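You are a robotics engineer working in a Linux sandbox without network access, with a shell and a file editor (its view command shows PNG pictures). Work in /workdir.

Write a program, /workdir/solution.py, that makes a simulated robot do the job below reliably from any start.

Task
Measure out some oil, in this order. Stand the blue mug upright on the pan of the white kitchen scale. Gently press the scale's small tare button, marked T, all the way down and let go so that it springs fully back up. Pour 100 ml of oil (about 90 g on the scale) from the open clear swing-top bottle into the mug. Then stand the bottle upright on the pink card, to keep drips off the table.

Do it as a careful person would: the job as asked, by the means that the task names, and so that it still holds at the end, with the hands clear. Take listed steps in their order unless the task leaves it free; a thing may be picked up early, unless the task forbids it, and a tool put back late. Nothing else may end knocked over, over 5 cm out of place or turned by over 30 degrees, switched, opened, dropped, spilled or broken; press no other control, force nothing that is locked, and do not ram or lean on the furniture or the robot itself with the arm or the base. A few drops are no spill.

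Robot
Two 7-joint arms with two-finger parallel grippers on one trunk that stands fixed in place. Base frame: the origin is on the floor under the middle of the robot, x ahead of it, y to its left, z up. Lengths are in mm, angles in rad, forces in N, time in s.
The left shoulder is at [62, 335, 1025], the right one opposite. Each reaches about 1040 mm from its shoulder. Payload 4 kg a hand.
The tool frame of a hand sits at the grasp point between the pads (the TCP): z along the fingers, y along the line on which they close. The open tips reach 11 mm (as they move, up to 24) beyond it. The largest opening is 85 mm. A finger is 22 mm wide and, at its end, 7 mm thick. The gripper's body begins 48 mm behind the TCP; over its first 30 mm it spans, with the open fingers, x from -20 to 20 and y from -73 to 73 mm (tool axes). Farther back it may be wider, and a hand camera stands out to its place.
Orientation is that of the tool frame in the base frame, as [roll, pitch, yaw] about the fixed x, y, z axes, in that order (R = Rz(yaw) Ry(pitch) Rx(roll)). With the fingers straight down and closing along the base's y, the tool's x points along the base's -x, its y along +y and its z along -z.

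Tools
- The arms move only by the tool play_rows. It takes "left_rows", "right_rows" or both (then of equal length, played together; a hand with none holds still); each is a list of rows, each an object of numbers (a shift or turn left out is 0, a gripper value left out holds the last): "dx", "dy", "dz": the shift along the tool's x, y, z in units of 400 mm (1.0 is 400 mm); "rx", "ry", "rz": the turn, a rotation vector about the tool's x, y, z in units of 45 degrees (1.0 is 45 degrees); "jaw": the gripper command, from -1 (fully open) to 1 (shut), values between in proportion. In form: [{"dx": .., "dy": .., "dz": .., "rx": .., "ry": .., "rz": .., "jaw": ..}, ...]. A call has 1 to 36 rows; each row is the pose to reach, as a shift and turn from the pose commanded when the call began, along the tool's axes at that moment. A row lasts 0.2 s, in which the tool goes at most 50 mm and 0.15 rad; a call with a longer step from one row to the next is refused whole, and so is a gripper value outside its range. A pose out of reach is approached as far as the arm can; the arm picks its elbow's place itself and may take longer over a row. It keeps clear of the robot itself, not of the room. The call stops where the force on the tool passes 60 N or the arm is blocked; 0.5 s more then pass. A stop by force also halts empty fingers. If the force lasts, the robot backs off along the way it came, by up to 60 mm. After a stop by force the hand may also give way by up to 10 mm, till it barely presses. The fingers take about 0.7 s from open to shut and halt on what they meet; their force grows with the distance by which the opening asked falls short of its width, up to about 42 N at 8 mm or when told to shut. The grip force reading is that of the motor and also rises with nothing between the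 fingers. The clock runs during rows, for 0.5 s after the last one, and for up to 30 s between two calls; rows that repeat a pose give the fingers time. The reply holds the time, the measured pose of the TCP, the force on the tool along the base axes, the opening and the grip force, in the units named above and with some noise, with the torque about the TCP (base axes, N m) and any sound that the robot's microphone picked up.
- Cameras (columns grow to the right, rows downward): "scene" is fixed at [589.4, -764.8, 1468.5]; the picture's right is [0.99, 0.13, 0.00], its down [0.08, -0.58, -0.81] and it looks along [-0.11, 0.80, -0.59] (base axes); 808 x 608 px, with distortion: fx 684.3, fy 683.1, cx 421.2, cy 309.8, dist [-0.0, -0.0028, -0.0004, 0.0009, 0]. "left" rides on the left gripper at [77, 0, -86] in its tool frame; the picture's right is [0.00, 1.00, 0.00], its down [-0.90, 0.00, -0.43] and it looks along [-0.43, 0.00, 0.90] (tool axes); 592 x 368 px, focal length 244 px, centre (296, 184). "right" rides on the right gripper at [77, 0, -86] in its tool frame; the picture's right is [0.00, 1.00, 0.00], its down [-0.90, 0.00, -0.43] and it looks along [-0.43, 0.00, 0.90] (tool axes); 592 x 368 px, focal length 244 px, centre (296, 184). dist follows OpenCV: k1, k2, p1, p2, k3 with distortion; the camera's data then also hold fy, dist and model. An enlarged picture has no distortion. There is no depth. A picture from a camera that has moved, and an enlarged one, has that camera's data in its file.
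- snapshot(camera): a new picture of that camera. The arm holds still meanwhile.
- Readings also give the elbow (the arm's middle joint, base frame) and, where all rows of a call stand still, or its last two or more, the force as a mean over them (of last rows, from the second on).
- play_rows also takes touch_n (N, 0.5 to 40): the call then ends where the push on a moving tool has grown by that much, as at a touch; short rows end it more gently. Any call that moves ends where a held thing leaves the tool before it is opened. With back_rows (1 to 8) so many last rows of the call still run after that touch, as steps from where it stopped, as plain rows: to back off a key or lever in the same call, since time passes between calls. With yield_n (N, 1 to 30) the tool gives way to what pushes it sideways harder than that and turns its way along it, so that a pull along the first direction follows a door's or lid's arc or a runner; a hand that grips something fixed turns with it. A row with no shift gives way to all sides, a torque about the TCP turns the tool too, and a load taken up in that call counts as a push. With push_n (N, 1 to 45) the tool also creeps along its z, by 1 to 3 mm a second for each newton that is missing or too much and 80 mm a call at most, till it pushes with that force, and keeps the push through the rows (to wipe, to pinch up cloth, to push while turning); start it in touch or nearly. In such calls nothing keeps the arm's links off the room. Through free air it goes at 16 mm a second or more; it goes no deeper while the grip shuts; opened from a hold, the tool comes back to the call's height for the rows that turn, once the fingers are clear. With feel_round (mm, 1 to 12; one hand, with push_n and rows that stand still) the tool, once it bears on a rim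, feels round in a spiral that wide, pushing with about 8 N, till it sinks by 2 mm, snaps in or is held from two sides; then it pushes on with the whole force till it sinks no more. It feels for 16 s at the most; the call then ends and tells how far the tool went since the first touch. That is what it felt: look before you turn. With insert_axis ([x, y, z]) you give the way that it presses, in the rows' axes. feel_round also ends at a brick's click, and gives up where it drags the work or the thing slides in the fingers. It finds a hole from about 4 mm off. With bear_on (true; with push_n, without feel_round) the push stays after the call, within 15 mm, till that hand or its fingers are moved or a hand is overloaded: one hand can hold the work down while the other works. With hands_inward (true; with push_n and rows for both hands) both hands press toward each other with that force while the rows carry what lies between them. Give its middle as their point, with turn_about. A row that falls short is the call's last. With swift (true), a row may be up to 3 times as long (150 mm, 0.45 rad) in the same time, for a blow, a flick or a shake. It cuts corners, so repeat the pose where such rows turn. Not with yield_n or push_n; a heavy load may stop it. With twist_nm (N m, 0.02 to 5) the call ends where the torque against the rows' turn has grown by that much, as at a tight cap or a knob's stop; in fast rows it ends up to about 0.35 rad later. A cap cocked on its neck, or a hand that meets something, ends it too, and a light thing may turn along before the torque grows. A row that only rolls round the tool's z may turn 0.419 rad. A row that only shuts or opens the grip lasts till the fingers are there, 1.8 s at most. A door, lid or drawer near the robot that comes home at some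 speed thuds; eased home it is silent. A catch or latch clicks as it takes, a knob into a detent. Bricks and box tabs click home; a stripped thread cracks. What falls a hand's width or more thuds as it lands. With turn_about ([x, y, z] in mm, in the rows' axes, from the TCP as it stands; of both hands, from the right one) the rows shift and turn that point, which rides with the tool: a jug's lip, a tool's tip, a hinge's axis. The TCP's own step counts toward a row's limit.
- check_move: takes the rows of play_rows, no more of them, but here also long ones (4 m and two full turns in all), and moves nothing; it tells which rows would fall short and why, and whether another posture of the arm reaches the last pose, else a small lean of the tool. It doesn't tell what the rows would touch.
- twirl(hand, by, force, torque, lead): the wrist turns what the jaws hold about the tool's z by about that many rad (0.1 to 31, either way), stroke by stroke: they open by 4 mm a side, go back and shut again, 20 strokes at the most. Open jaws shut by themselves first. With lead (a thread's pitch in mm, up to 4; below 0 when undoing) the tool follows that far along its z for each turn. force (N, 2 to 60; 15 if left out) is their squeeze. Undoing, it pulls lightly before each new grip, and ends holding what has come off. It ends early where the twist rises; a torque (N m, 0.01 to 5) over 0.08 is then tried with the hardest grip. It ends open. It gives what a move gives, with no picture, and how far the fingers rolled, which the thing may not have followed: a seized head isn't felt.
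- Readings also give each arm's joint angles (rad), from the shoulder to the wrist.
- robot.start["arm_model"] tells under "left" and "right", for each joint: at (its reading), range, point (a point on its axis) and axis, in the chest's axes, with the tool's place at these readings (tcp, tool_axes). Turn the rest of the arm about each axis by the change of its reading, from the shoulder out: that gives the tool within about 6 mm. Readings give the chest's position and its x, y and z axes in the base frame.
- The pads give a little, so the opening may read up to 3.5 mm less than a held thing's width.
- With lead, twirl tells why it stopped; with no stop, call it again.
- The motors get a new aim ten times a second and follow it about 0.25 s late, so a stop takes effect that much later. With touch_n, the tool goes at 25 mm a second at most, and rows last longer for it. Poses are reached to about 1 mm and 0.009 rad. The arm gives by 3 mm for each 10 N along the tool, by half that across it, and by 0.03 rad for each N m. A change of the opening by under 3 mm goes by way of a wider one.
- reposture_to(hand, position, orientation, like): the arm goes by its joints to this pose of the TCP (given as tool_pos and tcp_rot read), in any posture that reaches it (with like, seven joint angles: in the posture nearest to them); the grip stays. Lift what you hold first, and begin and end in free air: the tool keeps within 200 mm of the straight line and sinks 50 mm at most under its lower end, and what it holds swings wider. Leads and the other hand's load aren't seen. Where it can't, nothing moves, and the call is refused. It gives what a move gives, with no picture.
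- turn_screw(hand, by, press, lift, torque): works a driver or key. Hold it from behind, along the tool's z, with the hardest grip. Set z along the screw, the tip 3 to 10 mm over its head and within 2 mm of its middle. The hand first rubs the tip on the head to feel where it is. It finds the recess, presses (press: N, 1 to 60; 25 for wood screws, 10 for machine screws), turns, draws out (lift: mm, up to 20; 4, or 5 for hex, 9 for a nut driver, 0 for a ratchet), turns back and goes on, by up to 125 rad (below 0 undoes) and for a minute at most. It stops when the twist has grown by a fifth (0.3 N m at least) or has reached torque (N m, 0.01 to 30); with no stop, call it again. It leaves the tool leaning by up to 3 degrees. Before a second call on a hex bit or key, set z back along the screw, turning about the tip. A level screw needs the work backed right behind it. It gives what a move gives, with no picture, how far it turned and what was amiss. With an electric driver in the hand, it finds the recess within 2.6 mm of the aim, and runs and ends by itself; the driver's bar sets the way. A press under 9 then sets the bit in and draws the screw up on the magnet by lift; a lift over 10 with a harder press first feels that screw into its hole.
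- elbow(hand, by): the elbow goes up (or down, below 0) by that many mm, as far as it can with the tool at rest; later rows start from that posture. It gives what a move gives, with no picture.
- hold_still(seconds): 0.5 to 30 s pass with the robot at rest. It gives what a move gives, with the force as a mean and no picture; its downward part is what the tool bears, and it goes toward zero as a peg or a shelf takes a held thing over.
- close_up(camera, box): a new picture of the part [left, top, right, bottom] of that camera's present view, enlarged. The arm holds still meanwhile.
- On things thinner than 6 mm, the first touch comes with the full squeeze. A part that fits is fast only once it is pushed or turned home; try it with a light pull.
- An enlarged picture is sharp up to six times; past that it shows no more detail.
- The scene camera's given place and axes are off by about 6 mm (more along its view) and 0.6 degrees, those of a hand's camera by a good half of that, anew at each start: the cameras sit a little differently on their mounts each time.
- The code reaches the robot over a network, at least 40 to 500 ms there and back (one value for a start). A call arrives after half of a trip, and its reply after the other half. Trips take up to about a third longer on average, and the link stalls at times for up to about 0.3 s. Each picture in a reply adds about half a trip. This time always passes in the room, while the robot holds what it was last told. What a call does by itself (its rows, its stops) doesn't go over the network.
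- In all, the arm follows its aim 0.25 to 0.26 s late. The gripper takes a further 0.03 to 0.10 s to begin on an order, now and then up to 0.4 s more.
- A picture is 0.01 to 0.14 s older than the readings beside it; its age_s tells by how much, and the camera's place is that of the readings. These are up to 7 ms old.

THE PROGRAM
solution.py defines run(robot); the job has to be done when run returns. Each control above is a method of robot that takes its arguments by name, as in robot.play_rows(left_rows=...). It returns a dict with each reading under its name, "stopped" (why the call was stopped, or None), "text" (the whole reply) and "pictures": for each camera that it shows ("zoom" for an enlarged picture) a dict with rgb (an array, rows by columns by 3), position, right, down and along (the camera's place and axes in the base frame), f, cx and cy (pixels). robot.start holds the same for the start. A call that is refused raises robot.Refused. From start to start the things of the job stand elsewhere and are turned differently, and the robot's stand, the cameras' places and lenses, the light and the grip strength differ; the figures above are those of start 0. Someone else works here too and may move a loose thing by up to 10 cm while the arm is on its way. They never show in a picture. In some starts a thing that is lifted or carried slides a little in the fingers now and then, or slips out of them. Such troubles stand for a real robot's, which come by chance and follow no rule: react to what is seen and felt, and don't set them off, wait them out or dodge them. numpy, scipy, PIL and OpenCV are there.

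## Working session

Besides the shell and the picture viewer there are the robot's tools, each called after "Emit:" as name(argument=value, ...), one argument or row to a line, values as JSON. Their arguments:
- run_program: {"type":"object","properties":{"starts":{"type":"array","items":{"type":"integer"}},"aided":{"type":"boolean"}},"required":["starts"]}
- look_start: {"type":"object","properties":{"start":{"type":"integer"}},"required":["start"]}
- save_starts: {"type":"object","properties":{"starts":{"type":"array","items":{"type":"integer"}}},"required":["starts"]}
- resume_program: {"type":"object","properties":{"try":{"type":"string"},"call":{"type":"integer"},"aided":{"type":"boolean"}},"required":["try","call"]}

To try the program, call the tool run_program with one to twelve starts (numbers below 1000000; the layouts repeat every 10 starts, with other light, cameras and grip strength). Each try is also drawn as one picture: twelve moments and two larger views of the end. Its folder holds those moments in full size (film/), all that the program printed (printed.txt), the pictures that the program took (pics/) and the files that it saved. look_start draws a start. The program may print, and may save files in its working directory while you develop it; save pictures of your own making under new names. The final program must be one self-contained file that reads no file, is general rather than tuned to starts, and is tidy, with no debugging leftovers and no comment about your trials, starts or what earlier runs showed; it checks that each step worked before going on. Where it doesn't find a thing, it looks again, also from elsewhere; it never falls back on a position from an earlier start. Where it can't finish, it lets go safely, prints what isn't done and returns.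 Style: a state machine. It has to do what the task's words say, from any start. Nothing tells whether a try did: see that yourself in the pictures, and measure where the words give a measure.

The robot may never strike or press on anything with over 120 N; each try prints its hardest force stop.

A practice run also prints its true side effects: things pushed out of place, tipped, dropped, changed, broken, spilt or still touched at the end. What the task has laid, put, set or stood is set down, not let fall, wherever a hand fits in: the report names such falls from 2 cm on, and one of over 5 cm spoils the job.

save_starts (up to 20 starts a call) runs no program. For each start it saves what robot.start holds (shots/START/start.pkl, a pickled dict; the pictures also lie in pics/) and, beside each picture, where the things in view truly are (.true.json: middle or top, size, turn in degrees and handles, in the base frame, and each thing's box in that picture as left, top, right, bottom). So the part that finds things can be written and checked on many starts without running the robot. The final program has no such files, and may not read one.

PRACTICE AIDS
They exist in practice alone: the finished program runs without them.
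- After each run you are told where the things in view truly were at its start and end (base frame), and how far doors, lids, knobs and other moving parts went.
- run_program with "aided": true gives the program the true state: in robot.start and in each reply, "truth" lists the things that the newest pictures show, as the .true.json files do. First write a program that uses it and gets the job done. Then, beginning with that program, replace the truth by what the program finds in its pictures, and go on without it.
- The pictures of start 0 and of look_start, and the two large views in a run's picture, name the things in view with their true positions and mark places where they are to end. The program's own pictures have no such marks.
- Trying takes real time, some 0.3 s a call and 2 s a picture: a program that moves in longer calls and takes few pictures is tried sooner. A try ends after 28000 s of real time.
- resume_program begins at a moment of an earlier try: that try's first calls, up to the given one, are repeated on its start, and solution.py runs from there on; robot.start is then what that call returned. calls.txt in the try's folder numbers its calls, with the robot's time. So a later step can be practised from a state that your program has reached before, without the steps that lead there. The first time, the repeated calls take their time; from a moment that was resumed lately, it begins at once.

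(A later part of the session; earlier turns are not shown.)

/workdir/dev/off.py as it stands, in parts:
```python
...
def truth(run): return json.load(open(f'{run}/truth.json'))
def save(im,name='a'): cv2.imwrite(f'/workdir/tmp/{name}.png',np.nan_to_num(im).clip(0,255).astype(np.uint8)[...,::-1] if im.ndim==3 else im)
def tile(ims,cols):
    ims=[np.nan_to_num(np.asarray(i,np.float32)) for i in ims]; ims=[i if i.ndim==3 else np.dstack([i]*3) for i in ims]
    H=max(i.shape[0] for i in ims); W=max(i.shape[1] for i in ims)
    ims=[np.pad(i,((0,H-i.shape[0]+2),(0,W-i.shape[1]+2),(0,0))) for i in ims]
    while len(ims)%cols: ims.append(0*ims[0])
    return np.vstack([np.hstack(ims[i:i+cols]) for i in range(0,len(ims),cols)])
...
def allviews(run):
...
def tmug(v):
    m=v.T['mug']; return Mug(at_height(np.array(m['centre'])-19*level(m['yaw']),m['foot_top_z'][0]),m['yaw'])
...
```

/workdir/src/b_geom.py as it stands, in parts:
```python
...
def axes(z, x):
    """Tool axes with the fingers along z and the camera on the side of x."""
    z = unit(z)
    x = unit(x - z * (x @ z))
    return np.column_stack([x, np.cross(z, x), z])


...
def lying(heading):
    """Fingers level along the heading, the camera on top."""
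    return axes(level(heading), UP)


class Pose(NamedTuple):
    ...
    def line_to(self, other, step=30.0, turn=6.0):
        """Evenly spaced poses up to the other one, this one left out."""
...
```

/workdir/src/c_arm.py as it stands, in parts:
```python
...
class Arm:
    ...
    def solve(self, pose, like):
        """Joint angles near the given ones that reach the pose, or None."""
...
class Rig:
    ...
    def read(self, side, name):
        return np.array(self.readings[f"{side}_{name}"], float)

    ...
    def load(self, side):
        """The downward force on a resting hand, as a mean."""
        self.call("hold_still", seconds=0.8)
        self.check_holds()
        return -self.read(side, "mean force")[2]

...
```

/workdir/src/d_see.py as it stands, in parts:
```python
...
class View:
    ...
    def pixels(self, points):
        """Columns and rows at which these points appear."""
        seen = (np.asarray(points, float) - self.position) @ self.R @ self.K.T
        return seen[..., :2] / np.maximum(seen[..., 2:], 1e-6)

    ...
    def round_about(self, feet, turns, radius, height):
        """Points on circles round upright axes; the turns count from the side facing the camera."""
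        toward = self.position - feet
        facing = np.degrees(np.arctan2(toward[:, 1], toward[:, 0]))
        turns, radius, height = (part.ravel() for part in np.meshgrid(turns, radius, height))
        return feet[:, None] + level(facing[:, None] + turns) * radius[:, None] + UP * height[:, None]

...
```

```bash
cd /workdir && python - <<'E'
import glob,json,pickle
import numpy as np
out=[]
for s in range(20):
    T={}
    for f in glob.glob(f'shots/{s}/pics/*.true.json'):
        J=json.load(open(f)); J=J if isinstance(J,list) else J.get('things',J)
        T.update({t['name']:t for t in J})
    if 'kitchen scale pan' not in T or 'swing-top bottle' not in T: out.append((s,[k for k in T if 'scale' in k or 'swing' in k])); continue
    S=np.array(T['kitchen scale pan']['top'])-[18,0,0]; B=np.array(T['swing-top bottle']['centre'])
    out.append((s,S[:2].tolist(),round(np.hypot(B[0]-62,B[1]+335)),round(np.hypot(B[0]-62,B[1]-335))))
for r in sorted(glob.glob('runs/01[23]*')):
    try: T=json.load(open(r+'/truth.json')); S=np.array(T['kitchen scale pan']['top'])-[18,0,0]; B=np.array(T['swing-top bottle']['centre'])
    except: continue
    out.append((r[-2:],S[:2].tolist(),round(np.hypot(B[0]-62,B[1]+335)),round(np.hypot(B[0]-62,B[1]-335))))
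for o in out: print(o)
E
```

```text
(0, [600.0, 100.0], 801, 839)
(1, [550.0, 150.0], 858, 949)
(2, [500.0, 100.0], 744, 823)
(3, [600.0, 100.0], 889, 1003)
(4, [550.0, 100.0], 807, 863)
(5, [550.0, 50.0], 880, 1032)
(6, [500.0, 50.0], 823, 981)
(7, [550.0, 50.0], 791, 884)
(8, [550.0, 100.0], 877, 996)
(9, [500.0, 100.0], 744, 822)
(10, [600.0, 100.0], 801, 839)
(11, [550.0, 150.0], 858, 949)
(12, [500.0, 100.0], 744, 822)
(13, [600.0, 100.0], 889, 1003)
(14, [550.0, 100.0], 807, 863)
(15, [550.0, 50.0], 880, 1032)
(16, [500.0, 50.0], 823, 981)
(17, [550.0, 50.0], 791, 884)
(18, [550.0, 100.0], 877, 996)
(19, [500.0, 100.0], 744, 823)
('20', [600.0, 100.0], 801, 839)
('21', [550.0, 150.0], 858, 949)
('22', [500.0, 100.0], 744, 823)
('23', [600.0, 100.0], 889, 1003)
('24', [550.0, 100.0], 807, 863)
('25', [550.0, 50.0], 880, 1032)
('26', [500.0, 50.0], 823, 981)
('27', [550.0, 50.0], 791, 884)
('28', [550.0, 100.0], 877, 996)
('29', [500.0, 100.0], 744, 823)
('30', [600.0, 100.0], 801, 839)
('31', [550.0, 150.0], 858, 949)
('33', [600.0, 100.0], 889, 1003)
('34', [550.0, 100.0], 807, 863)
('35', [550.0, 50.0], 880, 1032)
('36', [500.0, 50.0], 823, 981)
('37', [550.0, 50.0], 791, 884)
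('39', [500.0, 100.0], 744, 823)
```

```bash
cd /workdir && cat > dev/t13.py <<'E'
exec(open('/workdir/dev/off.py').read())
import pickle
st=pickle.load(open('shots/0/start.pkl','rb'))
A={s:Arm(st,s) for s in SIDES}
def chain(arm,joints):
    turns = Rotation.from_rotvec(arm.axes * (joints - arm.zero)[:, None]).as_matrix()
    R, shift = np.eye(3), np.zeros(3); P=np.zeros((7,3)); D=np.zeros((7,3))
    for i,turn in enumerate(turns):
        P[i],D[i]=R@arm.points[i]+shift,R@arm.axes[i]; R=R@turn; shift=P[i]-R@arm.points[i]
    return P,D,R@arm.tool.p+shift
def torque(arm,q,F):
    P,D,tcp=chain(arm,np.array(q))
    pts=[P[3],P[5],tcp]; W=[1.84*9.81,2.1*9.81,1.21*9.81+F]
    return [sum(np.cross(p-P[j],-UP*w)@D[j] for p,w in zip(pts,W))/1000 for j in (1,2,3)],P[3],tcp
if __name__=='__main__':
  for q,F in (([0.541,0.963,-0.248,1.389,-0.305,-0.799,0.415],9.47),([0.267,1.012,-0.45,1.367,0.386,-0.67,0.072],10.64),([0.075,1.145,-0.686,1.189,1.173,-0.545,-0.407],11.79),([0.717,1.028,-0.201,1.22,-0.824,-0.948,0.764],8.25),([0.138,1.377,-1.319,1.367,-0.129,-0.993,1.328],12.6),([0.124,1.55,-1.611,1.37,-0.056,-1.023,1.625],12.6),([0.449,0.862,-0.218,1.567,-0.333,-0.92,0.382],12.6),([0.353,0.817,-0.192,1.662,-0.375,-0.97,0.365],12.6),([-0.037,1.525,-1.616,1.552,-0.052,-1.187,1.616],12.6)):
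    t,e,p=torque(A['right'],q,F); print(np.round(t,1),e,p)
  print()
  for B in ((934,-161),(876,-213),(934,-217)):
    for h in (0,10,20,30,40):
      row=[]
      for like in (LYING['right'],[0.218,1.187,-0.969,1.367,-0.232,-0.927,1.016],[0.138,1.377,-1.319,1.367,-0.129,-0.993,1.328],[0.124,1.55,-1.611,1.37,-0.056,-1.023,1.625]):
        q=A['right'].solve(Pose(np.array([*B,1069.]),lying(h)),np.array(like)-[0.4,0,0,0,0,0,0]*np.ones(7))
        if q is None: row.append(None); continue
        t,e,p=torque(A['right'],q,12.6); row.append((round(t[0],1),e.round().tolist()))
      print(B,h,row)
E
python dev/t13.py
```

```text
[36.4  2.8 15.6] [ 358.1 -157.5 1266.2] [ 777.5  164.7 1043.3]
[36.4  8.3 15.4] [ 404.2 -242.2 1250.1] [ 778.8  163.5 1042.5]
[36.7 13.4 13.8] [ 440.8 -308.4 1202.1] [ 779.3  163.4 1041.7]
[36.3 -0.1 14.8] [ 334.6  -98.  1243.1] [ 778.1  164.5 1042.9]
[36.6 15.8  5.6] [ 469.1 -283.6 1111.8] [ 778.8  164.5 1050.7]
[36.5 16.4 -0.1] [ 478.7 -290.  1039.8] [ 778.1  163.6 1055.6]
[36.6  2.1 16.5] [ 349.3 -196.9 1299.6] [ 790.3   55.6 1069. ]
[35.3  1.5 15.9] [ 348.9 -229.5 1313.5] [ 807.8  -48.1 1068.8]
[33.8 16.8  0.4] [ 479.2 -357.7 1050.3] [ 788.7   55.6 1074.7]

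(934, -161) 0 [(np.float64(40.1), [405.0, -281.0, 1260.0]), (np.float64(38.8), [443.0, -388.0, 1189.0]), (np.float64(38.2), [459.0, -424.0, 1118.0]), (np.float64(38.2), [468.0, -432.0, 1047.0])]
(934, -161) 10 [(np.float64(39.6), [407.0, -322.0, 1263.0]), (np.float64(37.6), [435.0, -433.0, 1186.0]), (np.float64(36.9), [447.0, -467.0, 1116.0]), (np.float64(36.9), [455.0, -475.0, 1045.0])]
(934, -161) 20 [(np.float64(39.1), [411.0, -372.0, 1253.0]), (np.float64(36.6), [429.0, -475.0, 1166.0]), (np.float64(36.1), [436.0, -501.0, 1105.0]), (np.float64(36.1), [441.0, -507.0, 1046.0])]
(934, -161) 30 [(np.float64(38.5), [417.0, -423.0, 1227.0]), (np.float64(36.1), [427.0, -515.0, 1114.0]), (np.float64(36.0), [430.0, -523.0, 1081.0]), (np.float64(36.1), [432.0, -525.0, 1055.0])]
(934, -161) 40 [(np.float64(38.7), [424.0, -455.0, 1194.0]), (np.float64(37.1), [433.0, -525.0, 1026.0]), (np.float64(37.0), [431.0, -527.0, 1050.0]), (np.float64(36.9), [430.0, -526.0, 1067.0])]
(876, -213) 0 [(np.float64(36.5), [378.0, -312.0, 1300.0]), (np.float64(34.4), [416.0, -445.0, 1218.0]), (np.float64(33.6), [434.0, -490.0, 1133.0]), (np.float64(33.7), [444.0, -502.0, 1047.0])]
(876, -213) 10 [(np.float64(36.0), [377.0, -353.0, 1301.0]), (np.float64(33.1), [401.0, -489.0, 1213.0]), (np.float64(32.2), [414.0, -532.0, 1130.0]), (np.float64(32.3), [423.0, -543.0, 1045.0])]
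(876, -213) 20 [(np.float64(35.5), [378.0, -400.0, 1291.0]), (np.float64(32.0), [389.0, -531.0, 1192.0]), (np.float64(31.4), [396.0, -566.0, 1117.0]), (np.float64(31.5), [403.0, -574.0, 1045.0])]
(876, -213) 30 [(np.float64(35.0), [380.0, -447.0, 1271.0]), (np.float64(31.4), [382.0, -575.0, 1140.0]), (np.float64(31.2), [385.0, -589.0, 1091.0]), (np.float64(31.3), [388.0, -592.0, 1053.0])]
(876, -213) 40 [(np.float64(35.2), [386.0, -482.0, 1242.0]), (np.float64(32.1), [386.0, -596.0, 1038.0]), (np.float64(32.1), [385.0, -596.0, 1055.0]), (np.float64(32.0), [384.0, -596.0, 1065.0])]
(934, -217) 0 [(np.float64(39.5), [402.0, -315.0, 1269.0]), (np.float64(37.8), [431.0, -431.0, 1195.0]), (np.float64(37.1), [445.0, -470.0, 1121.0]), (np.float64(37.1), [453.0, -479.0, 1046.0])]
(934, -217) 10 [(np.float64(39.0), [402.0, -360.0, 1268.0]), (np.float64(36.6), [421.0, -474.0, 1187.0]), (np.float64(35.9), [430.0, -509.0, 1116.0]), (np.float64(36.0), [436.0, -518.0, 1044.0])]
(934, -217) 20 [(np.float64(38.4), [404.0, -410.0, 1253.0]), (np.float64(35.8), [413.0, -517.0, 1159.0]), (np.float64(35.3), [417.0, -539.0, 1101.0]), (np.float64(35.4), [421.0, -545.0, 1048.0])]
(934, -217) 30 [(np.float64(38.0), [407.0, -459.0, 1225.0]), (np.float64(35.5), [410.0, -553.0, 1092.0]), (np.float64(35.5), [412.0, -556.0, 1072.0]), (np.float64(35.5), [413.0, -557.0, 1058.0])]
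(934, -217) 40 [(np.float64(38.7), [415.0, -478.0, 1194.0]), (np.float64(37.2), [419.0, -548.0, 1003.0]), (np.float64(36.8), [416.0, -554.0, 1042.0]), (np.float64(36.7), [414.0, -553.0, 1069.0])]
```

```bash
cd /workdir && grep "play_rows left" runs/015_start40/trace.txt | tail -12 | cut -c1-170; cat > dev/t14.py <<'E'
exec(open('/workdir/dev/t13.py').read().split("if __name__")[0])
arm=A['left']
def go(q,a,b):
    for p in a.line_to(b,20,4):
        q=arm.solve(p,q)
        if q is None: return None
    return q
for S in ((600,100),(550,50)):
  rest=Pose(np.array([S[0]-115,S[1]+345,1190.]),lying(-60)); q0=arm.solve(rest,LYING['left']); print(S,q0)
  for h in (-75,-60,-45,-30):
    print('heading',h)
    for y in (100,50,0,-50,-100,-150,-200):
      row=[]
      for x in (600,650,700,750,800,850):
        q=go(q0,rest,Pose(np.array([x,y,1069.]),lying(h)))
        row.append('   --    ' if q is None else f"{abs(torque(arm,q,12.6)[0][0]):4.1f}/{min((q-arm.low).min(),(arm.high-q).min(),abs(q[3])-.3):.2f}")
      print(f'{y:5d}',*row)
E
python dev/t14.py
```

```text
331.2 play_rows left p[605.  123.  979.8] F[ 0.1  2.4 -1.5] M[-0.12, 0.08, -0.08] w33.5 q[ 0.2  0.5 -0.3  1.5  0.2  0.9  0.7] | right p[557.2 296.8 877.5] F[-0.6 -2.4 -9.
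337.5 play_rows left p[ 595.3  162.3 1052.5] F[-0.3  4.4 -3. ] M[0.05, 0.02, -0.18] w33.5 q[-0.5  0.4 -0.8  1.7 -0.4  0.6  1.3] | right p[564.9 270.2 878.4] F[-0.6 -3.4 -
340.7 play_rows left p[ 578.1  230.  1084.3] F[ 0.9  3.5 -6.3] M[0.14, -0.08, -0.11] w33.5 q[-1.1  0.7 -1.2  1.9 -0.7  0.6  1.9] | right p[569.3 255.5 880.8] F[-1.  -4.3 
344.8 play_rows left p[ 556.7  306.6 1075.6] F[  1.6   0.1 -12.2] M[0.14, -0.02, 0.01] w33.5 q[-1.3  1.2 -1.3  1.9 -0.8  0.7  2.2] | right p[570.5 248.3 877.6] F[ 0.7 -1.
371.6 play_rows left p[ 801.6    2.  1075.1] F[  0.4   0.5 -12.6] M[0.03, 0.04, -0.02] w33.5 q[-0.4  1.3 -1.2  1.1 -0.8  0.5  2. ] 
374.0 play_rows left p[ 727.9  -54.4 1075.6] F[ -0.1  -0.3 -11.7] M[0.03, 0.01, 0.03] w33.5 q[-0.4  1.4 -1.4  1.4 -0.9  0.2  2.2] 
380.9 play_rows left p[ 574.8 -179.4 1069.4] F[ -0.1   0.  -12. ] M[0.0, 0.01, 0.04] w33.5 q[-0.2  1.7 -1.8  1.8 -0.6 -0.5  2.3] 
386.0 play_rows left p[ 574.3 -179.2 1042.7] F[ 1.6  0.8 -9. ] M[-0.02, 0.07, 0.02] w33.5 q[-0.2  1.8 -1.8  1.8 -0.5 -0.4  2.3] 
387.0 play_rows left p[ 574.5 -178.9 1042.7] F[ 1.2 -0.2 -1.6] M[0.07, 0.2, 0.0] w33.5 q[-0.2  1.8 -1.8  1.8 -0.5 -0.4  2.3] 
391.5 play_rows left p[ 574.9 -179.1 1041.9] F[ 0.3  0.1 -0.6] M[0.0, 0.01, -0.02] w84.7 q[-0.2  1.8 -1.8  1.8 -0.5 -0.4  2.3] 
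394.5 play_rows left p[ 536.   -75.5 1039.1] F[0.1 0.1 0.1] M[0.0, -0.01, 0.03] w84.7 q[-0.4  1.8 -1.8  2.  -0.6 -0.4  2.3] 
399.4 play_rows left p[ 483.4  448.4 1187.3] F[ 0.6 -0.3  0.3] M[-0.01, 0.01, -0.01] w84.7 q[-1.6  1.1 -1.4  1.6 -0.6  1.2  1.8] 
(600, 100) [-1.6  1.  -1.3  1.7 -0.7  1.2  1.9]
heading -75
  100 19.6/0.76 22.9/0.92 26.6/0.94 30.4/0.85 34.6/0.57 39.3/0.16
   50 20.0/0.74 23.2/0.86 26.9/0.93 30.7/0.87 34.9/0.59 39.5/0.19
    0 20.7/0.64 23.9/0.79 27.5/0.92 31.4/0.86 35.5/0.59 40.1/0.19
  -50 21.8/0.53 24.9/0.72 28.5/0.88 32.3/0.84 36.5/0.56 41.0/0.14
 -100 23.4/0.44 26.2/0.65 29.8/0.84 33.6/0.80 37.7/0.51 42.3/0.05
 -150 25.3/0.42 27.9/0.57 31.4/0.81 35.2/0.73 39.3/0.42 44.0/-0.18
 -200 27.5/0.44 29.8/0.51 33.3/0.79 37.2/0.64 41.2/0.30    --    
heading -60
  100 18.1/0.44 20.2/0.47 23.1/0.62 26.6/0.77 30.4/0.89 34.6/0.73
   50 19.5/0.43 21.5/0.46 23.9/0.50 27.1/0.67 30.9/0.85 35.1/0.73
    0 21.0/0.39 23.0/0.46 25.2/0.46 28.0/0.56 31.7/0.77 35.9/0.72
  -50 22.6/0.38 24.6/0.42 26.9/0.49 29.3/0.48 32.8/0.70 37.0/0.68
 -100 24.3/0.37 26.4/0.41 28.6/0.48 31.1/0.46 34.3/0.63 38.4/0.62
 -150 26.3/0.37 28.3/0.40 30.6/0.46 33.0/0.48 36.0/0.57 40.1/0.53
 -200 28.4/0.38 30.4/0.41 32.7/0.46 35.1/0.50 38.0/0.54 42.1/0.40
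heading -45
  100 19.4/0.28 21.4/0.35 23.6/0.38 26.1/0.44 28.7/0.51 31.7/0.52
   50 20.7/0.30 22.6/0.34 24.9/0.36 27.3/0.40 30.0/0.47 32.8/0.50
    0 22.1/0.34 24.0/0.35 26.3/0.36 28.7/0.39 31.4/0.44 34.2/0.52
  -50 23.7/0.38 25.6/0.36 27.8/0.37 30.3/0.39 32.9/0.43 35.7/0.50
 -100 25.4/0.40 27.4/0.38 29.6/0.37 32.0/0.39 34.6/0.43 37.5/0.49
 -150 27.4/0.42 29.2/0.40 31.4/0.39 33.9/0.40 36.5/0.44 39.3/0.50
 -200    --     31.3/0.42 33.5/0.41 35.9/0.42 38.5/0.45 41.3/0.51
heading -30
  100 21.0/0.16 22.8/0.31 24.8/0.35 27.2/0.35 29.8/0.36 32.7/0.39
   50 22.4/0.21 24.2/0.36 26.1/0.37 28.4/0.36 31.0/0.36 33.8/0.39
    0    --     25.5/0.42 27.5/0.39 29.8/0.38 32.4/0.38 35.2/0.40
  -50    --     27.1/0.45 29.1/0.42 31.3/0.40 33.9/0.39 36.7/0.41
 -100    --     28.9/0.47 30.8/0.44 33.1/0.42 35.6/0.42 38.3/0.43
 -150    --        --     32.7/0.47 35.0/0.45 37.5/0.44 40.2/0.45
 -200    --        --     34.8/0.49 37.0/0.47 39.5/0.47 42.2/0.48
(550, 50) [-1.8  0.9 -1.4  1.9 -0.7  1.1  1.9]
heading -75
  100 19.6/0.77 23.0/0.92 26.6/0.94 30.5/0.85 34.6/0.57 39.3/0.16
   50 20.0/0.73 23.3/0.85 26.9/0.94 30.8/0.87 34.9/0.59 39.5/0.19
    0 20.7/0.62 23.9/0.78 27.5/0.92 31.4/0.86 35.6/0.59 40.1/0.19
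  -50 21.8/0.49 24.9/0.70 28.5/0.86 32.4/0.84 36.5/0.56 41.0/0.15
 -100 23.4/0.36 26.3/0.61 29.8/0.82 33.7/0.80 37.8/0.51 42.3/0.05
 -150 25.4/0.37 27.9/0.51 31.5/0.78 35.3/0.73 39.4/0.43 44.0/-0.18
 -200 27.5/0.41 29.9/0.43 33.4/0.75 37.2/0.64 41.2/0.30    --    
heading -60
  100 18.2/0.42 20.2/0.43 23.1/0.59 26.6/0.75 30.5/0.90 34.6/0.73
   50 19.5/0.43 21.6/0.43 23.9/0.44 27.1/0.64 31.0/0.83 35.1/0.73
    0 21.0/0.39 23.1/0.45 25.3/0.42 28.0/0.50 31.8/0.74 35.9/0.72
  -50 22.5/0.38 24.7/0.42 26.9/0.46 29.3/0.40 32.9/0.66 37.0/0.68
 -100 24.2/0.39 26.4/0.41 28.7/0.47 31.1/0.41 34.3/0.56 38.4/0.62
 -150 29.8/0.00 28.2/0.42 30.6/0.46 33.1/0.45 36.0/0.50 40.2/0.53
 -200 31.9/0.00 33.3/0.00 32.6/0.47 35.1/0.49 38.0/0.48 42.2/0.40
heading -45
  100 19.3/0.28 21.4/0.34 23.7/0.38 26.1/0.43 28.8/0.48 31.7/0.46
   50 20.6/0.30 22.5/0.36 24.8/0.37 27.4/0.40 30.0/0.46 32.9/0.46
    0    --     23.9/0.36 26.2/0.37 28.7/0.39 31.4/0.44 34.3/0.50
  -50    --     29.7/0.00 27.8/0.36 30.3/0.39 32.9/0.43 35.8/0.49
 -100    --     31.3/0.00 29.4/0.39 31.9/0.40 34.6/0.43 37.5/0.49
 -150    --     33.0/0.00 35.0/0.00 33.8/0.42 36.5/0.44 39.3/0.49
 -200    --     34.8/0.00 36.7/0.00 35.8/0.44 38.5/0.46 41.3/0.51
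heading -30
  100    --        --     24.7/0.37 27.2/0.35 29.8/0.36 32.7/0.39
   50    --        --     25.9/0.39 28.3/0.37 30.9/0.38 33.8/0.39
    0    --        --        --     29.6/0.40 32.2/0.40 35.1/0.40
  -50    --        --        --     31.2/0.42 33.7/0.42 36.6/0.41
 -100    --        --        --        --     35.5/0.43 38.2/0.44
 -150    --        --        --        --        --     40.1/0.47
 -200    --        --        --        --        --     42.1/0.50
```

```bash
cd /workdir && awk '$1>204 && $1<224 || $1>319 && $1<342 || $1>440 && $1<470' runs/015_start46/trace.txt | cut -c1-330; ls runs/015_start46/ runs/015_start46/film; sed -n 28,66p runs/015_start46/out.txt
```

```text
204.9 hold_still left p[ 465.8  250.5 1068.9] F[ -0.1  -0.  -12.7] M[-0.12, -0.01, 0.03] w34.4 q[-1.4  1.2 -1.4  2.1 -0.7  0.7  2.2] | right p[379.7 167.  974.3] F[-0.  -0.   0.1] M[0.02, 0.0, 0.04] w84.6 q[ 1.4  0.8 -0.2  1.8 -1.6 -1.3  2.3] 
206.3 play_rows left p[ 462.3  260.2 1076. ] F[  0.1   0.2 -12.4] M[-0.09, -0.02, -0.01] w34.4 q[-1.5  1.3 -1.5  2.3 -0.8  0.4  2.3] 
207.9 play_rows right p[380.3 167.4 974.1] F[-0.  -0.   0.1] M[-0.02, -0.02, 0.01] w0.0 q[ 1.4  0.8 -0.2  1.8 -1.6 -1.3  2.3] 
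210.7 play_rows right p[483.2 179.2 877.2] F[ 0.4 -0.3 -0.3] M[-0.02, 0.0, -0.02] w0.0 q[ 1.3  1.  -0.1  1.7 -1.4 -1.1  2.1] 
212.9 play_rows right p[476.4 203.8 877.6] F[-0.4 -0.4  0.5] M[-0.03, -0.03, 0.03] w0.0 q[ 1.3  1.  -0.1  1.6 -1.4 -1.1  2.2] 
215.7 play_rows left p[ 477.8  200.3 1085.4] F[  0.    2.8 -12.5] M[-0.11, -0.1, -0.04] w34.4 q[-1.4  0.8 -1.6  2.2 -0.8  0.3  2. ] | right p[475.7 207.7 877.8] F[ 0.5 -3.  -0.7] M[0.01, 0.03, 0.07] w0.0 q[ 1.2  1.  -0.1  1.7 -1.2 -1.1  1.8] 
218.5 play_rows left p[ 491.2  145.  1071.4] F[ -1.3   4.8 -10.3] M[-0.21, -0.13, -0.11] w34.4 q[-1.1  0.4 -1.4  2.1 -0.8  0.5  1.7] | right p[473.7 216.2 876.5] F[ 1.2 -4.8 -1.9] M[0.08, -0.02, 0.07] w0.0 q[ 1.2  0.9 -0.2  1.8 -1.  -1.1  1.3] 
221.1 play_rows left p[ 502.5  101.4 1035.2] F[-1.1  4.1 -6.4] M[-0.29, 0.12, 0.06] w33.9 q[-0.4  0.2 -0.8  1.9 -0.2  0.5  1. ] | right p[469.8 227.9 873. ] F[ 1.2 -5.4 -6.5] M[0.14, -0.06, 0.06] w0.0 q[ 1.1  1.  -0.2  1.9 -0.8 -1.2  0.9] 
222.5 hold_still left p[ 502.3  101.2 1035.1] F[-1.8  4.5 -6.2] M[-0.24, 0.1, 0.03] w33.9 q[-0.4  0.2 -0.8  1.9 -0.2  0.5  1. ] | right p[469.7 227.9 873. ] F[ 1.8 -4.3 -6. ] M[0.13, -0.1, 0.05] w0.0 q[ 1.1  1.  -0.2  1.9 -0.8 -1.2  0.9] 
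319.2 hold_still left p[ 463.4  252.6 1068.4] F[  0.   -0.  -12.7] M[-0.11, -0.09, 0.02] w34.4 q[-1.4  1.2 -1.4  2.1 -0.7  0.7  2.1] | right p[ 236.3 -280.8 1231. ] F[0.  0.2 0.2] M[0.02, -0.02, -0.02] w85.0 q[ 0.2 -0.6 -0.1  1.8  0.1  1.5 -0.3] 
320.6 play_rows left p[ 463.4  260.5 1075.8] F[  0.2   0.2 -12.9] M[-0.11, -0.06, 0.02] w34.4 q[-1.5  1.3 -1.5  2.3 -0.8  0.4  2.2] 
328.2 reposture_to left p[ 463.5  260.5 1075.7] F[  0.1   0.1 -13. ] M[-0.09, -0.07, 0.02] w34.4 q[-1.5  1.3 -1.5  2.3 -0.8  0.4  2.2] | right p[ 640.7 -200.3 1200.1] F[ 0.3  0.1 -0.2] M[-0.01, 0.01, 0.01] w85.0 q[ 0.1  0.2 -0.2  2.2 -0.1 -0.9  0.1] 
332.4 play_rows right p[380.  168.  977.8] F[-0.1  0.9  0. ] M[0.02, 0.01, 0.04] w0.0 q[ 1.3  0.8 -0.3  1.8 -1.5 -1.4  2.3] 
335.2 play_rows right p[483.2 178.5 880.5] F[-0.5 -1.  -0.6] M[-0.02, 0.01, 0.03] w0.0 q[ 1.1  1.  -0.2  1.7 -1.3 -1.3  2.2] 
337.4 play_rows right p[476.4 203.2 880.5] F[ 0.  -0.6 -0.3] M[0.0, 0.0, -0.01] w0.0 q[ 1.2  1.  -0.3  1.6 -1.3 -1.3  2.2] 
340.2 play_rows left p[ 478.7  200.7 1085.1] F[ -0.6   2.3 -12. ] M[-0.18, -0.06, -0.07] w34.4 q[-1.4  0.8 -1.5  2.2 -0.8  0.3  2. ] | right p[475.9 206.6 880.9] F[ 1.6 -3.3 -0.3] M[0.07, 0.03, 0.04] w0.0 q[ 1.1  1.  -0.3  1.7 -1.2 -1.2  1.8] 
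447.4 reposture_to left p[ 464.6  260.6 1075.7] F[  0.2   0.2 -12.4] M[-0.1, -0.07, 0.0] w34.2 q[-1.5  1.3 -1.5  2.2 -0.8  0.4  2.3] | right p[ 640.5 -199.8 1199.9] F[0.3 0.  0.2] M[0.01, -0.01, -0.03] w84.7 q[ 0.1  0.2 -0.2  2.2 -0.1 -0.9  0.1] 
451.6 play_rows right p[382.3 167.1 977.9] F[-0.8 -0.4  0. ] M[-0.02, 0.02, -0.03] w0.0 q[ 1.3  0.8 -0.3  1.8 -1.5 -1.4  2.3] 
454.4 play_rows right p[484.4 179.  880.7] F[ 0.1 -1.4  0.3] M[0.0, 0.03, 0.0] w0.0 q[ 1.1  1.  -0.2  1.7 -1.3 -1.3  2.2] 
456.6 play_rows right p[477.8 203.3 880.8] F[ 0.3 -1.2  0.3] M[0.01, -0.02, -0.02] w0.0 q[ 1.2  1.  -0.2  1.6 -1.3 -1.3  2.2] 
459.2 play_rows left p[ 479.8  200.6 1084.7] F[ -1.    2.5 -11. ] M[-0.17, -0.05, -0.06] w34.2 q[-1.4  0.8 -1.5  2.2 -0.9  0.3  2. ] | right p[477.4 206.9 880. ] F[ 1.  -2.4 -1.2] M[0.04, -0.03, 0.05] w0.0 q[ 1.1  1.  -0.3  1.7 -1.2 -1.2  1.8] 
462.0 play_rows left p[ 493.6  145.8 1071. ] F[ -1.1   4.7 -10. ] M[-0.23, -0.09, -0.08] w34.2 q[-1.1  0.4 -1.3  2.1 -0.8  0.5  1.7] | right p[475.2 215.5 879.6] F[ 0.4 -5.4  0.4] M[0.08, 0.01, 0.07] w0.0 q[ 1.   1.  -0.4  1.8 -1.  -1.2  1.4] 
464.6 play_rows left p[ 505.   102.2 1035.3] F[-0.9  5.2 -6.5] M[-0.06, -0.04, -0.17] w34.2 q[-0.4  0.2 -0.8  1.9 -0.2  0.5  1. ] | right p[471.6 227.6 876.6] F[ 0.4 -5.7 -5.8] M[0.03, -0.06, 0.13] w0.0 q[ 1.   1.  -0.4  1.8 -0.8 -1.3  1. ] 
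465.9 hold_still left p[ 504.9  102.3 1035.4] F[-0.6  5.  -6.5] M[-0.11, 0.0, -0.12] w34.2 q[-0.4  0.2 -0.8  1.9 -0.2  0.5  1. ] | right p[471.6 227.7 876.7] F[ 0.9 -5.2 -5.8] M[0.03, -0.12, 0.05] w0.0 q[ 1.   1.  -0.4  1.8 -0.8 -1.3  1. ] 
468.7 play_rows left p[ 493.8  145.5 1070.9] F[ -0.5   5.2 -10.1] M[0.02, -0.08, -0.13] w34.2 q[-1.1  0.3 -1.3  2.1 -0.8  0.5  1.8] | right p[475.4 214.9 878.9] F[ 0.7 -6.1 -3.6] M[0.1, 0.01, 0.09] w0.0 q[ 1.   1.  -0.3  1.8 -1.  -1.2  1.4] 
runs/015_start46/:
calls.txt
film
film.png
log.json
out.txt
pics
printed.txt
solution.py
trace.txt

runs/015_start46/film:
00_0s.png
01_35s.png
02_71s.png
03_103s.png
04_133s.png
05_181s.png
06_228s.png
07_304s.png
08_384s.png
09_546s.png
10_678s.png
11_825s.png
[204.9] prop_bottle
   mug 1 (array([23.5, 36.8,  0. ]), -47) 0.16 true [517.3  49.3 818. ] -10.0
Trouble in prop_bottle: the mug has moved
[222.5] let_go
[250.2] survey
   scale 14 (array([ 2., -3.,  0.]), 0.0) true [500.  50. 818.]
   mug 14 (array([ 2.5, -1.2,  0. ]), 1) 0.26 true [517.3  49.3 818. ] -10.0
   bottle 14 [-1.6 -1.2  0. ] 0.48 true [460. 260. 800.] 0
   card 14 [ 2.  -1.1  0. ] true [ 476. -152.  800.]
[282.1] take_bottle
    merits [0.7, 0.21, 1.0, -2.87, 1.0, -2.87, 1.0, -2.87, 0.68]
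    choose_neck_grasp [-70]
   bottle 1 [ 3.5 -8.   0. ] 0.66 true [460. 260. 800.] 0
   bottle 1 [ 3.5 -7.5  0. ] 0.66 true [460. 260. 800.] 0
[319.2] prop_bottle
Trouble in prop_bottle: the bottle does not rest on the right hand
[347.0] let_go
[375.2] survey
   scale 14 (array([ 1., -2.,  0.]), 0.0) true [500.  50. 818.]
   mug 14 (array([ 3.7, -1.3,  0. ]), -2) 0.32 true [517.3  49.3 818. ] -10.0
   bottle 14 [ 0.4 -2.2  0. ] 0.51 true [465. 261. 800.] 0
   card 14 [ 3.2 -1.   0. ] true [ 476. -152.  800.]
[406.6] take_bottle
    merits [0.75, 0.27, 1.0, -2.87, 1.0, -2.87, 1.0, -2.87, 0.66]
    choose_neck_grasp [-70]
   bottle 1 [ 4.5 -8.   0. ] 0.68 true [465. 261. 800.] 0
   bottle 1 [ 3.9 -7.8  0. ] 0.67 true [465. 261. 800.] 0
[438.1] prop_bottle
   mug 1 (array([23.7, 35.8,  0. ]), -47) 0.15 true [517.3  49.3 818. ] -10.0
Trouble in prop_bottle: the mug has moved
[465.9] let_go
[494.8] survey
   scale 14 (array([ 2., -1.,  0.]), 0.0) true [500.  50. 818.]
   mug 14 (array([ 3.4, -2.1,  0. ]), 1) 0.3 true [517.3  49.3 818. ] -10.0
   bottle 14 [-0.9 -2.2  0. ] 0.4 true [464. 261. 800.] 0
   card 14 [ 3.1 -0.9  0. ] true [ 476. -152.  800.]
[527.4] take_bottle
    merits [0.74, 0.25, 1.0, -2.87, 1.0, -2.87, 1.0, -2.87, 0.67]
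    choose_neck_grasp [-70]
```

```bash
cd /workdir && awk '$1>341 && $1<352' runs/015_start46/trace.txt | cut -c1-330;  awk '$1>600 && $1<800' runs/015_start46/trace.txt | cut -c1-330 | awk 'NR%6==0' | head -20; sed -n 66,200p runs/015_start46/out.txt | tr '\n' ';' | sed 's/  */ /g' | cut -c1-3500
```

```text
343.0 play_rows left p[ 492.7  145.3 1071.6] F[ -0.3   4.9 -10.3] M[-0.22, -0.2, -0.11] w34.4 q[-1.1  0.4 -1.4  2.1 -0.8  0.5  1.7] | right p[474.1 214.4 879.6] F[ 0.  -4.7 -1.2] M[0.1, -0.02, 0.06] w0.0 q[ 1.   1.  -0.3  1.8 -1.  -1.2  1.4] 
345.6 play_rows left p[ 503.5  101.1 1034.7] F[-0.9  5.8 -7. ] M[-0.14, 0.02, -0.07] w34.4 q[-0.4  0.2 -0.8  1.9 -0.2  0.6  1. ] | right p[470.1 227.  876.2] F[ 1.5 -6.   0.1] M[0.1, -0.07, 0.01] w0.0 q[ 1.   1.  -0.4  1.8 -0.8 -1.3  1. ] 
347.0 hold_still left p[ 503.4  101.2 1035.1] F[-1.4  5.6 -7. ] M[-0.09, -0.02, -0.09] w34.4 q[-0.4  0.2 -0.8  1.9 -0.2  0.6  1. ] | right p[470.1 227.1 876.6] F[ 1.  -5.8 -0.2] M[0.09, -0.05, 0.04] w0.0 q[ 1.   1.  -0.4  1.8 -0.8 -1.3  1. ] 
349.8 play_rows left p[ 492.4  145.6 1070.9] F[ -1.1   5.4 -10.1] M[-0.13, -0.09, -0.14] w34.0 q[-1.1  0.4 -1.3  2.1 -0.8  0.5  1.7] | right p[474.2 215.2 878.3] F[ 1.1 -6.1 -0.1] M[0.04, 0.0, 0.09] w0.0 q[ 1.   1.  -0.4  1.8 -1.  -1.2  1.4] 
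611.9 hold_still left p[ 463.9  259.4 1043.1] F[ 1.8 -1.   2.2] M[0.1, 0.03, 0.0] w33.1 q[-1.5  1.3 -1.4  2.3 -0.9  0.4  2.4] | right p[381.5 165.3 978.1] F[-0.1  0.1 -0.1] M[0.01, -0.03, 0.0] w85.4 q[ 1.3  0.8 -0.3  1.8 -1.5 -1.4  2.3] 
637.8 reposture_to left p[ 756.3  140.2 1229.7] F[ 0.3 -0.5  0.2] M[-0.01, -0.04, 0.06] w85.1 q[ 0.5  0.5  0.2  1.   0.3  0.8 -0.5] | right p[ 756.5 -280.1 1230.1] F[0.1 0.4 0.3] M[0.0, 0.04, -0.01] w85.4 q[ 0.1  0.4  0.1  1.2  0.1  0.7 -0.1] 
648.4 play_rows left p[ 322.6  141.1 1229.4] F[-0.3 -0.1  0. ] M[-0.01, 0.0, 0.02] w85.1 q[ 0.9 -0.2 -0.2  1.6  0.5  1.4 -1. ] | right p[ 323.1 -278.9 1230.4] F[-1.1  0.2 -0.1] M[0.0, 0.0, -0.03] w85.4 q[ 0.2 -0.5 -0.1  1.8  0.1  1.3 -0.3] 
676.3 play_rows left p[ 469.9  252.5 1041. ] F[ 0.2  0.  -0.1] M[0.02, 0.01, 0.02] w85.1 q[-1.4  1.3 -1.3  2.1 -0.7  0.7  2.2] 
695.1 play_rows right p[378.9 167.9 977. ] F[ 0.  -0.6  0.1] M[0.01, 0.0, -0.01] w0.0 q[ 1.3  0.8 -0.3  1.8 -1.5 -1.4  2.3] 
709.8 hold_still left p[ 501.9  102.5 1035.7] F[-0.5  5.6 -6.9] M[-0.11, -0.04, -0.18] w33.7 q[-0.4  0.2 -0.8  1.9 -0.2  0.5  1. ] | right p[468.7 227.6 876.1] F[ 0.4 -5.5 -5.7] M[0.11, -0.07, 0.05] w0.0 q[ 1.   1.  -0.4  1.8 -0.8 -1.3  1. ] 
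718.8 play_rows left p[510.4  75.6 988.8] F[ 0.2  4.3 -3.7] M[-0.01, 0.05, -0.23] w34.9 q[ 0.1  0.4 -0.5  1.7  0.3  0.8  0.5] | right p[466.1 240.1 874.2] F[ 0.5 -5.5 -2.2] M[0.18, -0.1, 0.03] w0.0 q[ 0.9  1.1 -0.5  1.9 -0.6 -1.4  0.7] 
724.5 play_rows left p[511.1  74.8 977. ] F[ 0.1  3.5 -4.7] M[-0.11, 0.06, -0.07] w34.9 q[ 0.2  0.4 -0.5  1.7  0.4  0.8  0.4] | right p[464.9 246.4 873.5] F[ 1.2 -5.  -2. ] M[0.16, -0.05, -0.03] w0.0 q[ 0.9  1.1 -0.5  1.9 -0.6 -1.4  0.7] 
730.4 play_rows left p[510.8  74.  965.7] F[-0.9  3.5 -2.8] M[0.08, 0.05, -0.18] w34.9 q[ 0.3  0.4 -0.4  1.7  0.4  0.9  0.4] | right p[463.  251.6 872.9] F[ 0.3 -4.2 -3.2] M[0.12, -0.05, 0.04] w0.0 q[ 0.9  1.1 -0.5  1.8 -0.6 -1.4  0.6] 
736.2 play_rows left p[512.   73.2 962.3] F[-1.   3.9 -4.2] M[-0.08, 0.01, -0.17] w34.9 q[ 0.3  0.5 -0.4  1.6  0.5  0.9  0.4] | right p[461.8 255.8 882. ] F[ 0.2 -3.5 -8.8] M[0.11, -0.07, 0.01] w0.0 q[ 0.9  1.1 -0.5  1.8 -0.5 -1.4  0.6] 
742.0 play_rows left p[511.6  72.6 963.1] F[-1.2  3.6 -4.6] M[-0.07, 0.03, -0.04] w34.9 q[ 0.3  0.5 -0.4  1.6  0.5  1.   0.4] | right p[461.6 257.3 887.7] F[ 0.7 -3.3 -8.4] M[-0.02, 0.0, 0.03] w0.0 q[ 0.9  1.1 -0.5  1.8 -0.5 -1.4  0.5] 
747.7 play_rows left p[511.7  72.3 963.5] F[-1.1  3.8 -2.9] M[-0.02, 0.0, 0.0] w34.9 q[ 0.4  0.5 -0.4  1.6  0.5  1.   0.4] | right p[461.3 258.1 890. ] F[-0.1 -3.4 -9. ] M[0.04, 0.0, 0.0] w0.0 q[ 0.9  1.1 -0.5  1.8 -0.5 -1.4  0.5] 
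753.4 play_rows left p[511.5  72.9 963.7] F[-0.6  3.  -3.3] M[0.02, 0.07, 0.01] w34.9 q[ 0.4  0.5 -0.4  1.6  0.5  1.   0.4] | right p[461.4 258.9 891.3] F[ 1.4 -3.7 -2.4] M[0.04, 0.0, 0.0] w0.0 q[ 0.9  1.1 -0.5  1.8 -0.5 -1.4  0.5] 
759.6 play_rows left p[512.4  75.  973. ] F[-0.2  1.4 -3.6] M[-0.12, 0.02, -0.05] w34.9 q[ 0.2  0.4 -0.5  1.7  0.4  0.8  0.4] | right p[464.2 251.7 878.2] F[-0.1 -0.7 -2.5] M[0.03, -0.04, -0.03] w0.0 q[ 0.9  1.1 -0.5  1.8 -0.6 -1.4  0.6] 
776.8 play_rows right p[380.9 165.9 976.7] F[ 0.8 -0.4 -0.1] M[0.0, 0.0, -0.03] w0.0 q[ 1.3  0.8 -0.3  1.8 -1.5 -1.4  2.3] 
 choose_neck_grasp [-70]; bottle 1 [ 3.9 -7.8 0. ] 0.68 true [464. 261. 800.] 0; bottle 1 [ 3.5 -7.5 0. ] 0.66 true [464. 261. 800.] 0;[560.6] prop_bottle; mug 1 (array([23.6, 34.8, 0. ]), -47) 0.15 true [517.3 49.3 818. ] -10.0;Trouble in prop_bottle: the mug has moved;[588.5] let_go;[617.5] survey; scale 14 (array([ 3., -3., 0.]), 0.0) true [500. 50. 818.]; mug 14 (array([ 1. , -0.5, 0. ]), -2) 0.26 true [517.3 49.3 818. ] -10.0; bottle 14 [ 1. -1.8 0. ] 0.51 true [466. 259. 800.] 0; card 14 [ 2.2 -1.4 0. ] true [ 476. -152. 800.];[650.2] take_bottle; merits [0.76, 0.27, 1.0, -2.87, 1.0, -2.87, 1.0, -2.87, 0.67]; choose_neck_grasp [-70]; bottle 1 [ 3.6 -7.6 0. ] 0.69 true [466. 259. 800.] 0; bottle 1 [ 3.6 -7.1 0. ] 0.67 true [466. 259. 800.] 0;[681.9] prop_bottle; mug 1 (array([ 3.3, -2.7, 0. ]), 1) 0.15 true [517.3 49.3 818. ] -10.0;[712.4] weigh; t=715.1 tilt 74.0 reads 0;[715.1] pour; t=716.8 tilt 74.6 reads 0; t=717.9 tilt 75.2 reads 0; t=718.8 tilt 75.8 reads 0; t=719.8 tilt 76.4 reads 0; t=720.7 tilt 77.0 reads 0; t=721.7 tilt 77.6 reads 0; t=722.7 tilt 78.2 reads 0; t=723.6 tilt 78.8 reads 0; t=724.5 tilt 79.4 reads 0; t=725.6 tilt 80.0 reads 0; t=726.5 tilt 80.6 reads 0; t=727.5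 tilt 81.2 reads 0; t=728.5 tilt 81.8 reads 0; t=729.5 tilt 82.4 reads 0; t=730.4 tilt 83.0 reads 0; t=731.4 tilt 83.6 reads 0; t=732.3 tilt 84.2 reads 0; t=733.3 tilt 84.8 reads 0; t=734.4 tilt 85.4 reads 0; t=735.3 tilt 86.0 reads 0; t=736.2 tilt 86.6 reads 0; t=737.2 tilt 87.2 reads 0; t=738.1 tilt 87.8 reads 0; t=739.1 tilt 88.4 reads 4; t=740.0 tilt 88.44 reads 11; t=741.0 tilt 88.15 reads 16; t=742.0 tilt 88.1 reads 19; t=742.9 tilt 88.24 reads 22; t=743.9 tilt 88.34 reads 25; t=744.8 tilt 88.48 reads 28; t=745.8 tilt 88.58 reads 31; t=746.7 tilt 88.72 reads 34; t=747.7 tilt 88.82 reads 38; t=748.7 tilt 88.87 reads 42; t=749.6 tilt 88.91 reads 45; t=750.5 tilt 89.02 reads 48; t=751.5 tilt 89.12 reads 51; t=752.5 tilt 89.26 reads 55; t=753.4 tilt 89.3 reads 58; t=754.4 tilt 89.41 reads 61; t=755.3 tilt 89.54 reads 66; t=756.3 tilt 89.42 reads 78; t=757.2 tilt 88.62 reads 88; t=758.2 tilt 87.82 reads 92;[759.6] weigh; t=762.2 tilt 80.82 reads 89;[762.2] right_bottle;[790.2] place_bottle; card 1 [ 1.5 -0.4 0. ] true [ 476. -152. 800.]; merits [0.39, -2.87, 0.57, -2.87, 0.69, 0.76]; choose_card_place [array([ 477.5, -152.4, 800. ]), -100.0]; card 1 [ 1.4 -0.7 0. ] true [ 476. -152. 800.]; merits [0.41, -2.87, 1.0, -2.87, 1.0, 1.0]; choose_card_place [array([ 477.4, -152.7, 800. ]), -80.0]; bottle 1 [ 2.2 -9.2 0. ] 0.38 true [ 479. -152. 800.] 0; card 1 None true [ 476. -152. 800.];Done: 89 g of oil are in the mug, and the bottle stands on the card.;
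```

View /workdir/runs/015_start46/film/10_678s.png

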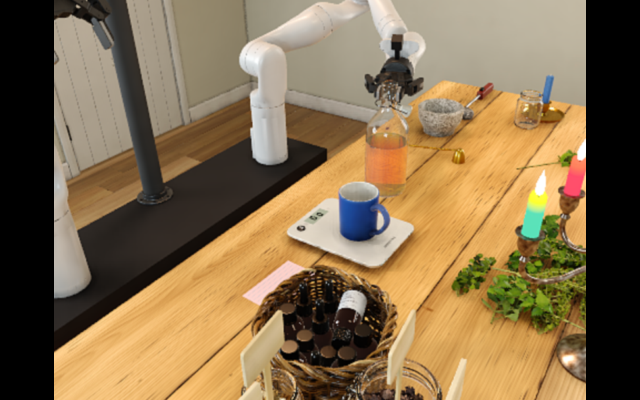

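```bash
cd /workdir && cat > dev/t15.py <<'E'
exec(open('/workdir/dev/off.py').read())
ims=[]
for run in ('runs/015_start40','runs/015_start46'):
    V=allviews(run)
    for i,v in enumerate(V):
        if v.kind=='snapshot' and v.T['mug'] and np.linalg.norm(v.position-tmug(v).foot)<330 and tmug(v).foot[2]>810 and tmug(v).foot[2]<822:
            print(run,i,v.side,v.file[-14:],v.position,tmug(v))
            if len(ims)<12 and (run.endswith('40') or i<30):
                im=v.rgb.copy(); M=tmug(v)
                for p in v.pixels(v.round_about(M.foot[None],np.arange(0,360,30),38,94.5)[0]): cv2.circle(im,p.astype(int).tolist(),1,(255,0,0),-1)
                ims.append(im)
save(tile(ims[:6],2))
E
python dev/t15.py
```

```text
runs/015_start40 17 right /056_right.png [ 612.8  102.5 1103.8] Mug(foot=array([616.1,  95.4, 818. ]), handle=-75.0)
runs/015_start40 18 left s/062_left.png [ 589.    31.1 1046.7] Mug(foot=array([616.1,  95.4, 818. ]), handle=-75.0)
runs/015_start40 39 left s/157_left.png [ 595.7   69.5 1096.3] Mug(foot=array([616.1,  95.4, 818. ]), handle=-75.0)
runs/015_start40 91 left s/283_left.png [ 507.4    6.3 1116.5] Mug(foot=array([616.1,  95.4, 818. ]), handle=-75.0)
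runs/015_start46 17 right /055_right.png [ 523.4   48.9 1103.6] Mug(foot=array([517.3,  49.3, 818. ]), handle=-10.0)
runs/015_start46 18 left s/062_left.png [ 489.7  -18.2 1046.2] Mug(foot=array([517.3,  49.3, 818. ]), handle=-10.0)
runs/015_start46 92 left s/378_left.png [ 504.8   20.8 1095.3] Mug(foot=array([517.3,  49.3, 818. ]), handle=-10.0)
runs/015_start46 141 left s/495_left.png [ 445.9   40.  1116.4] Mug(foot=array([517.3,  49.3, 818. ]), handle=-10.0)
```

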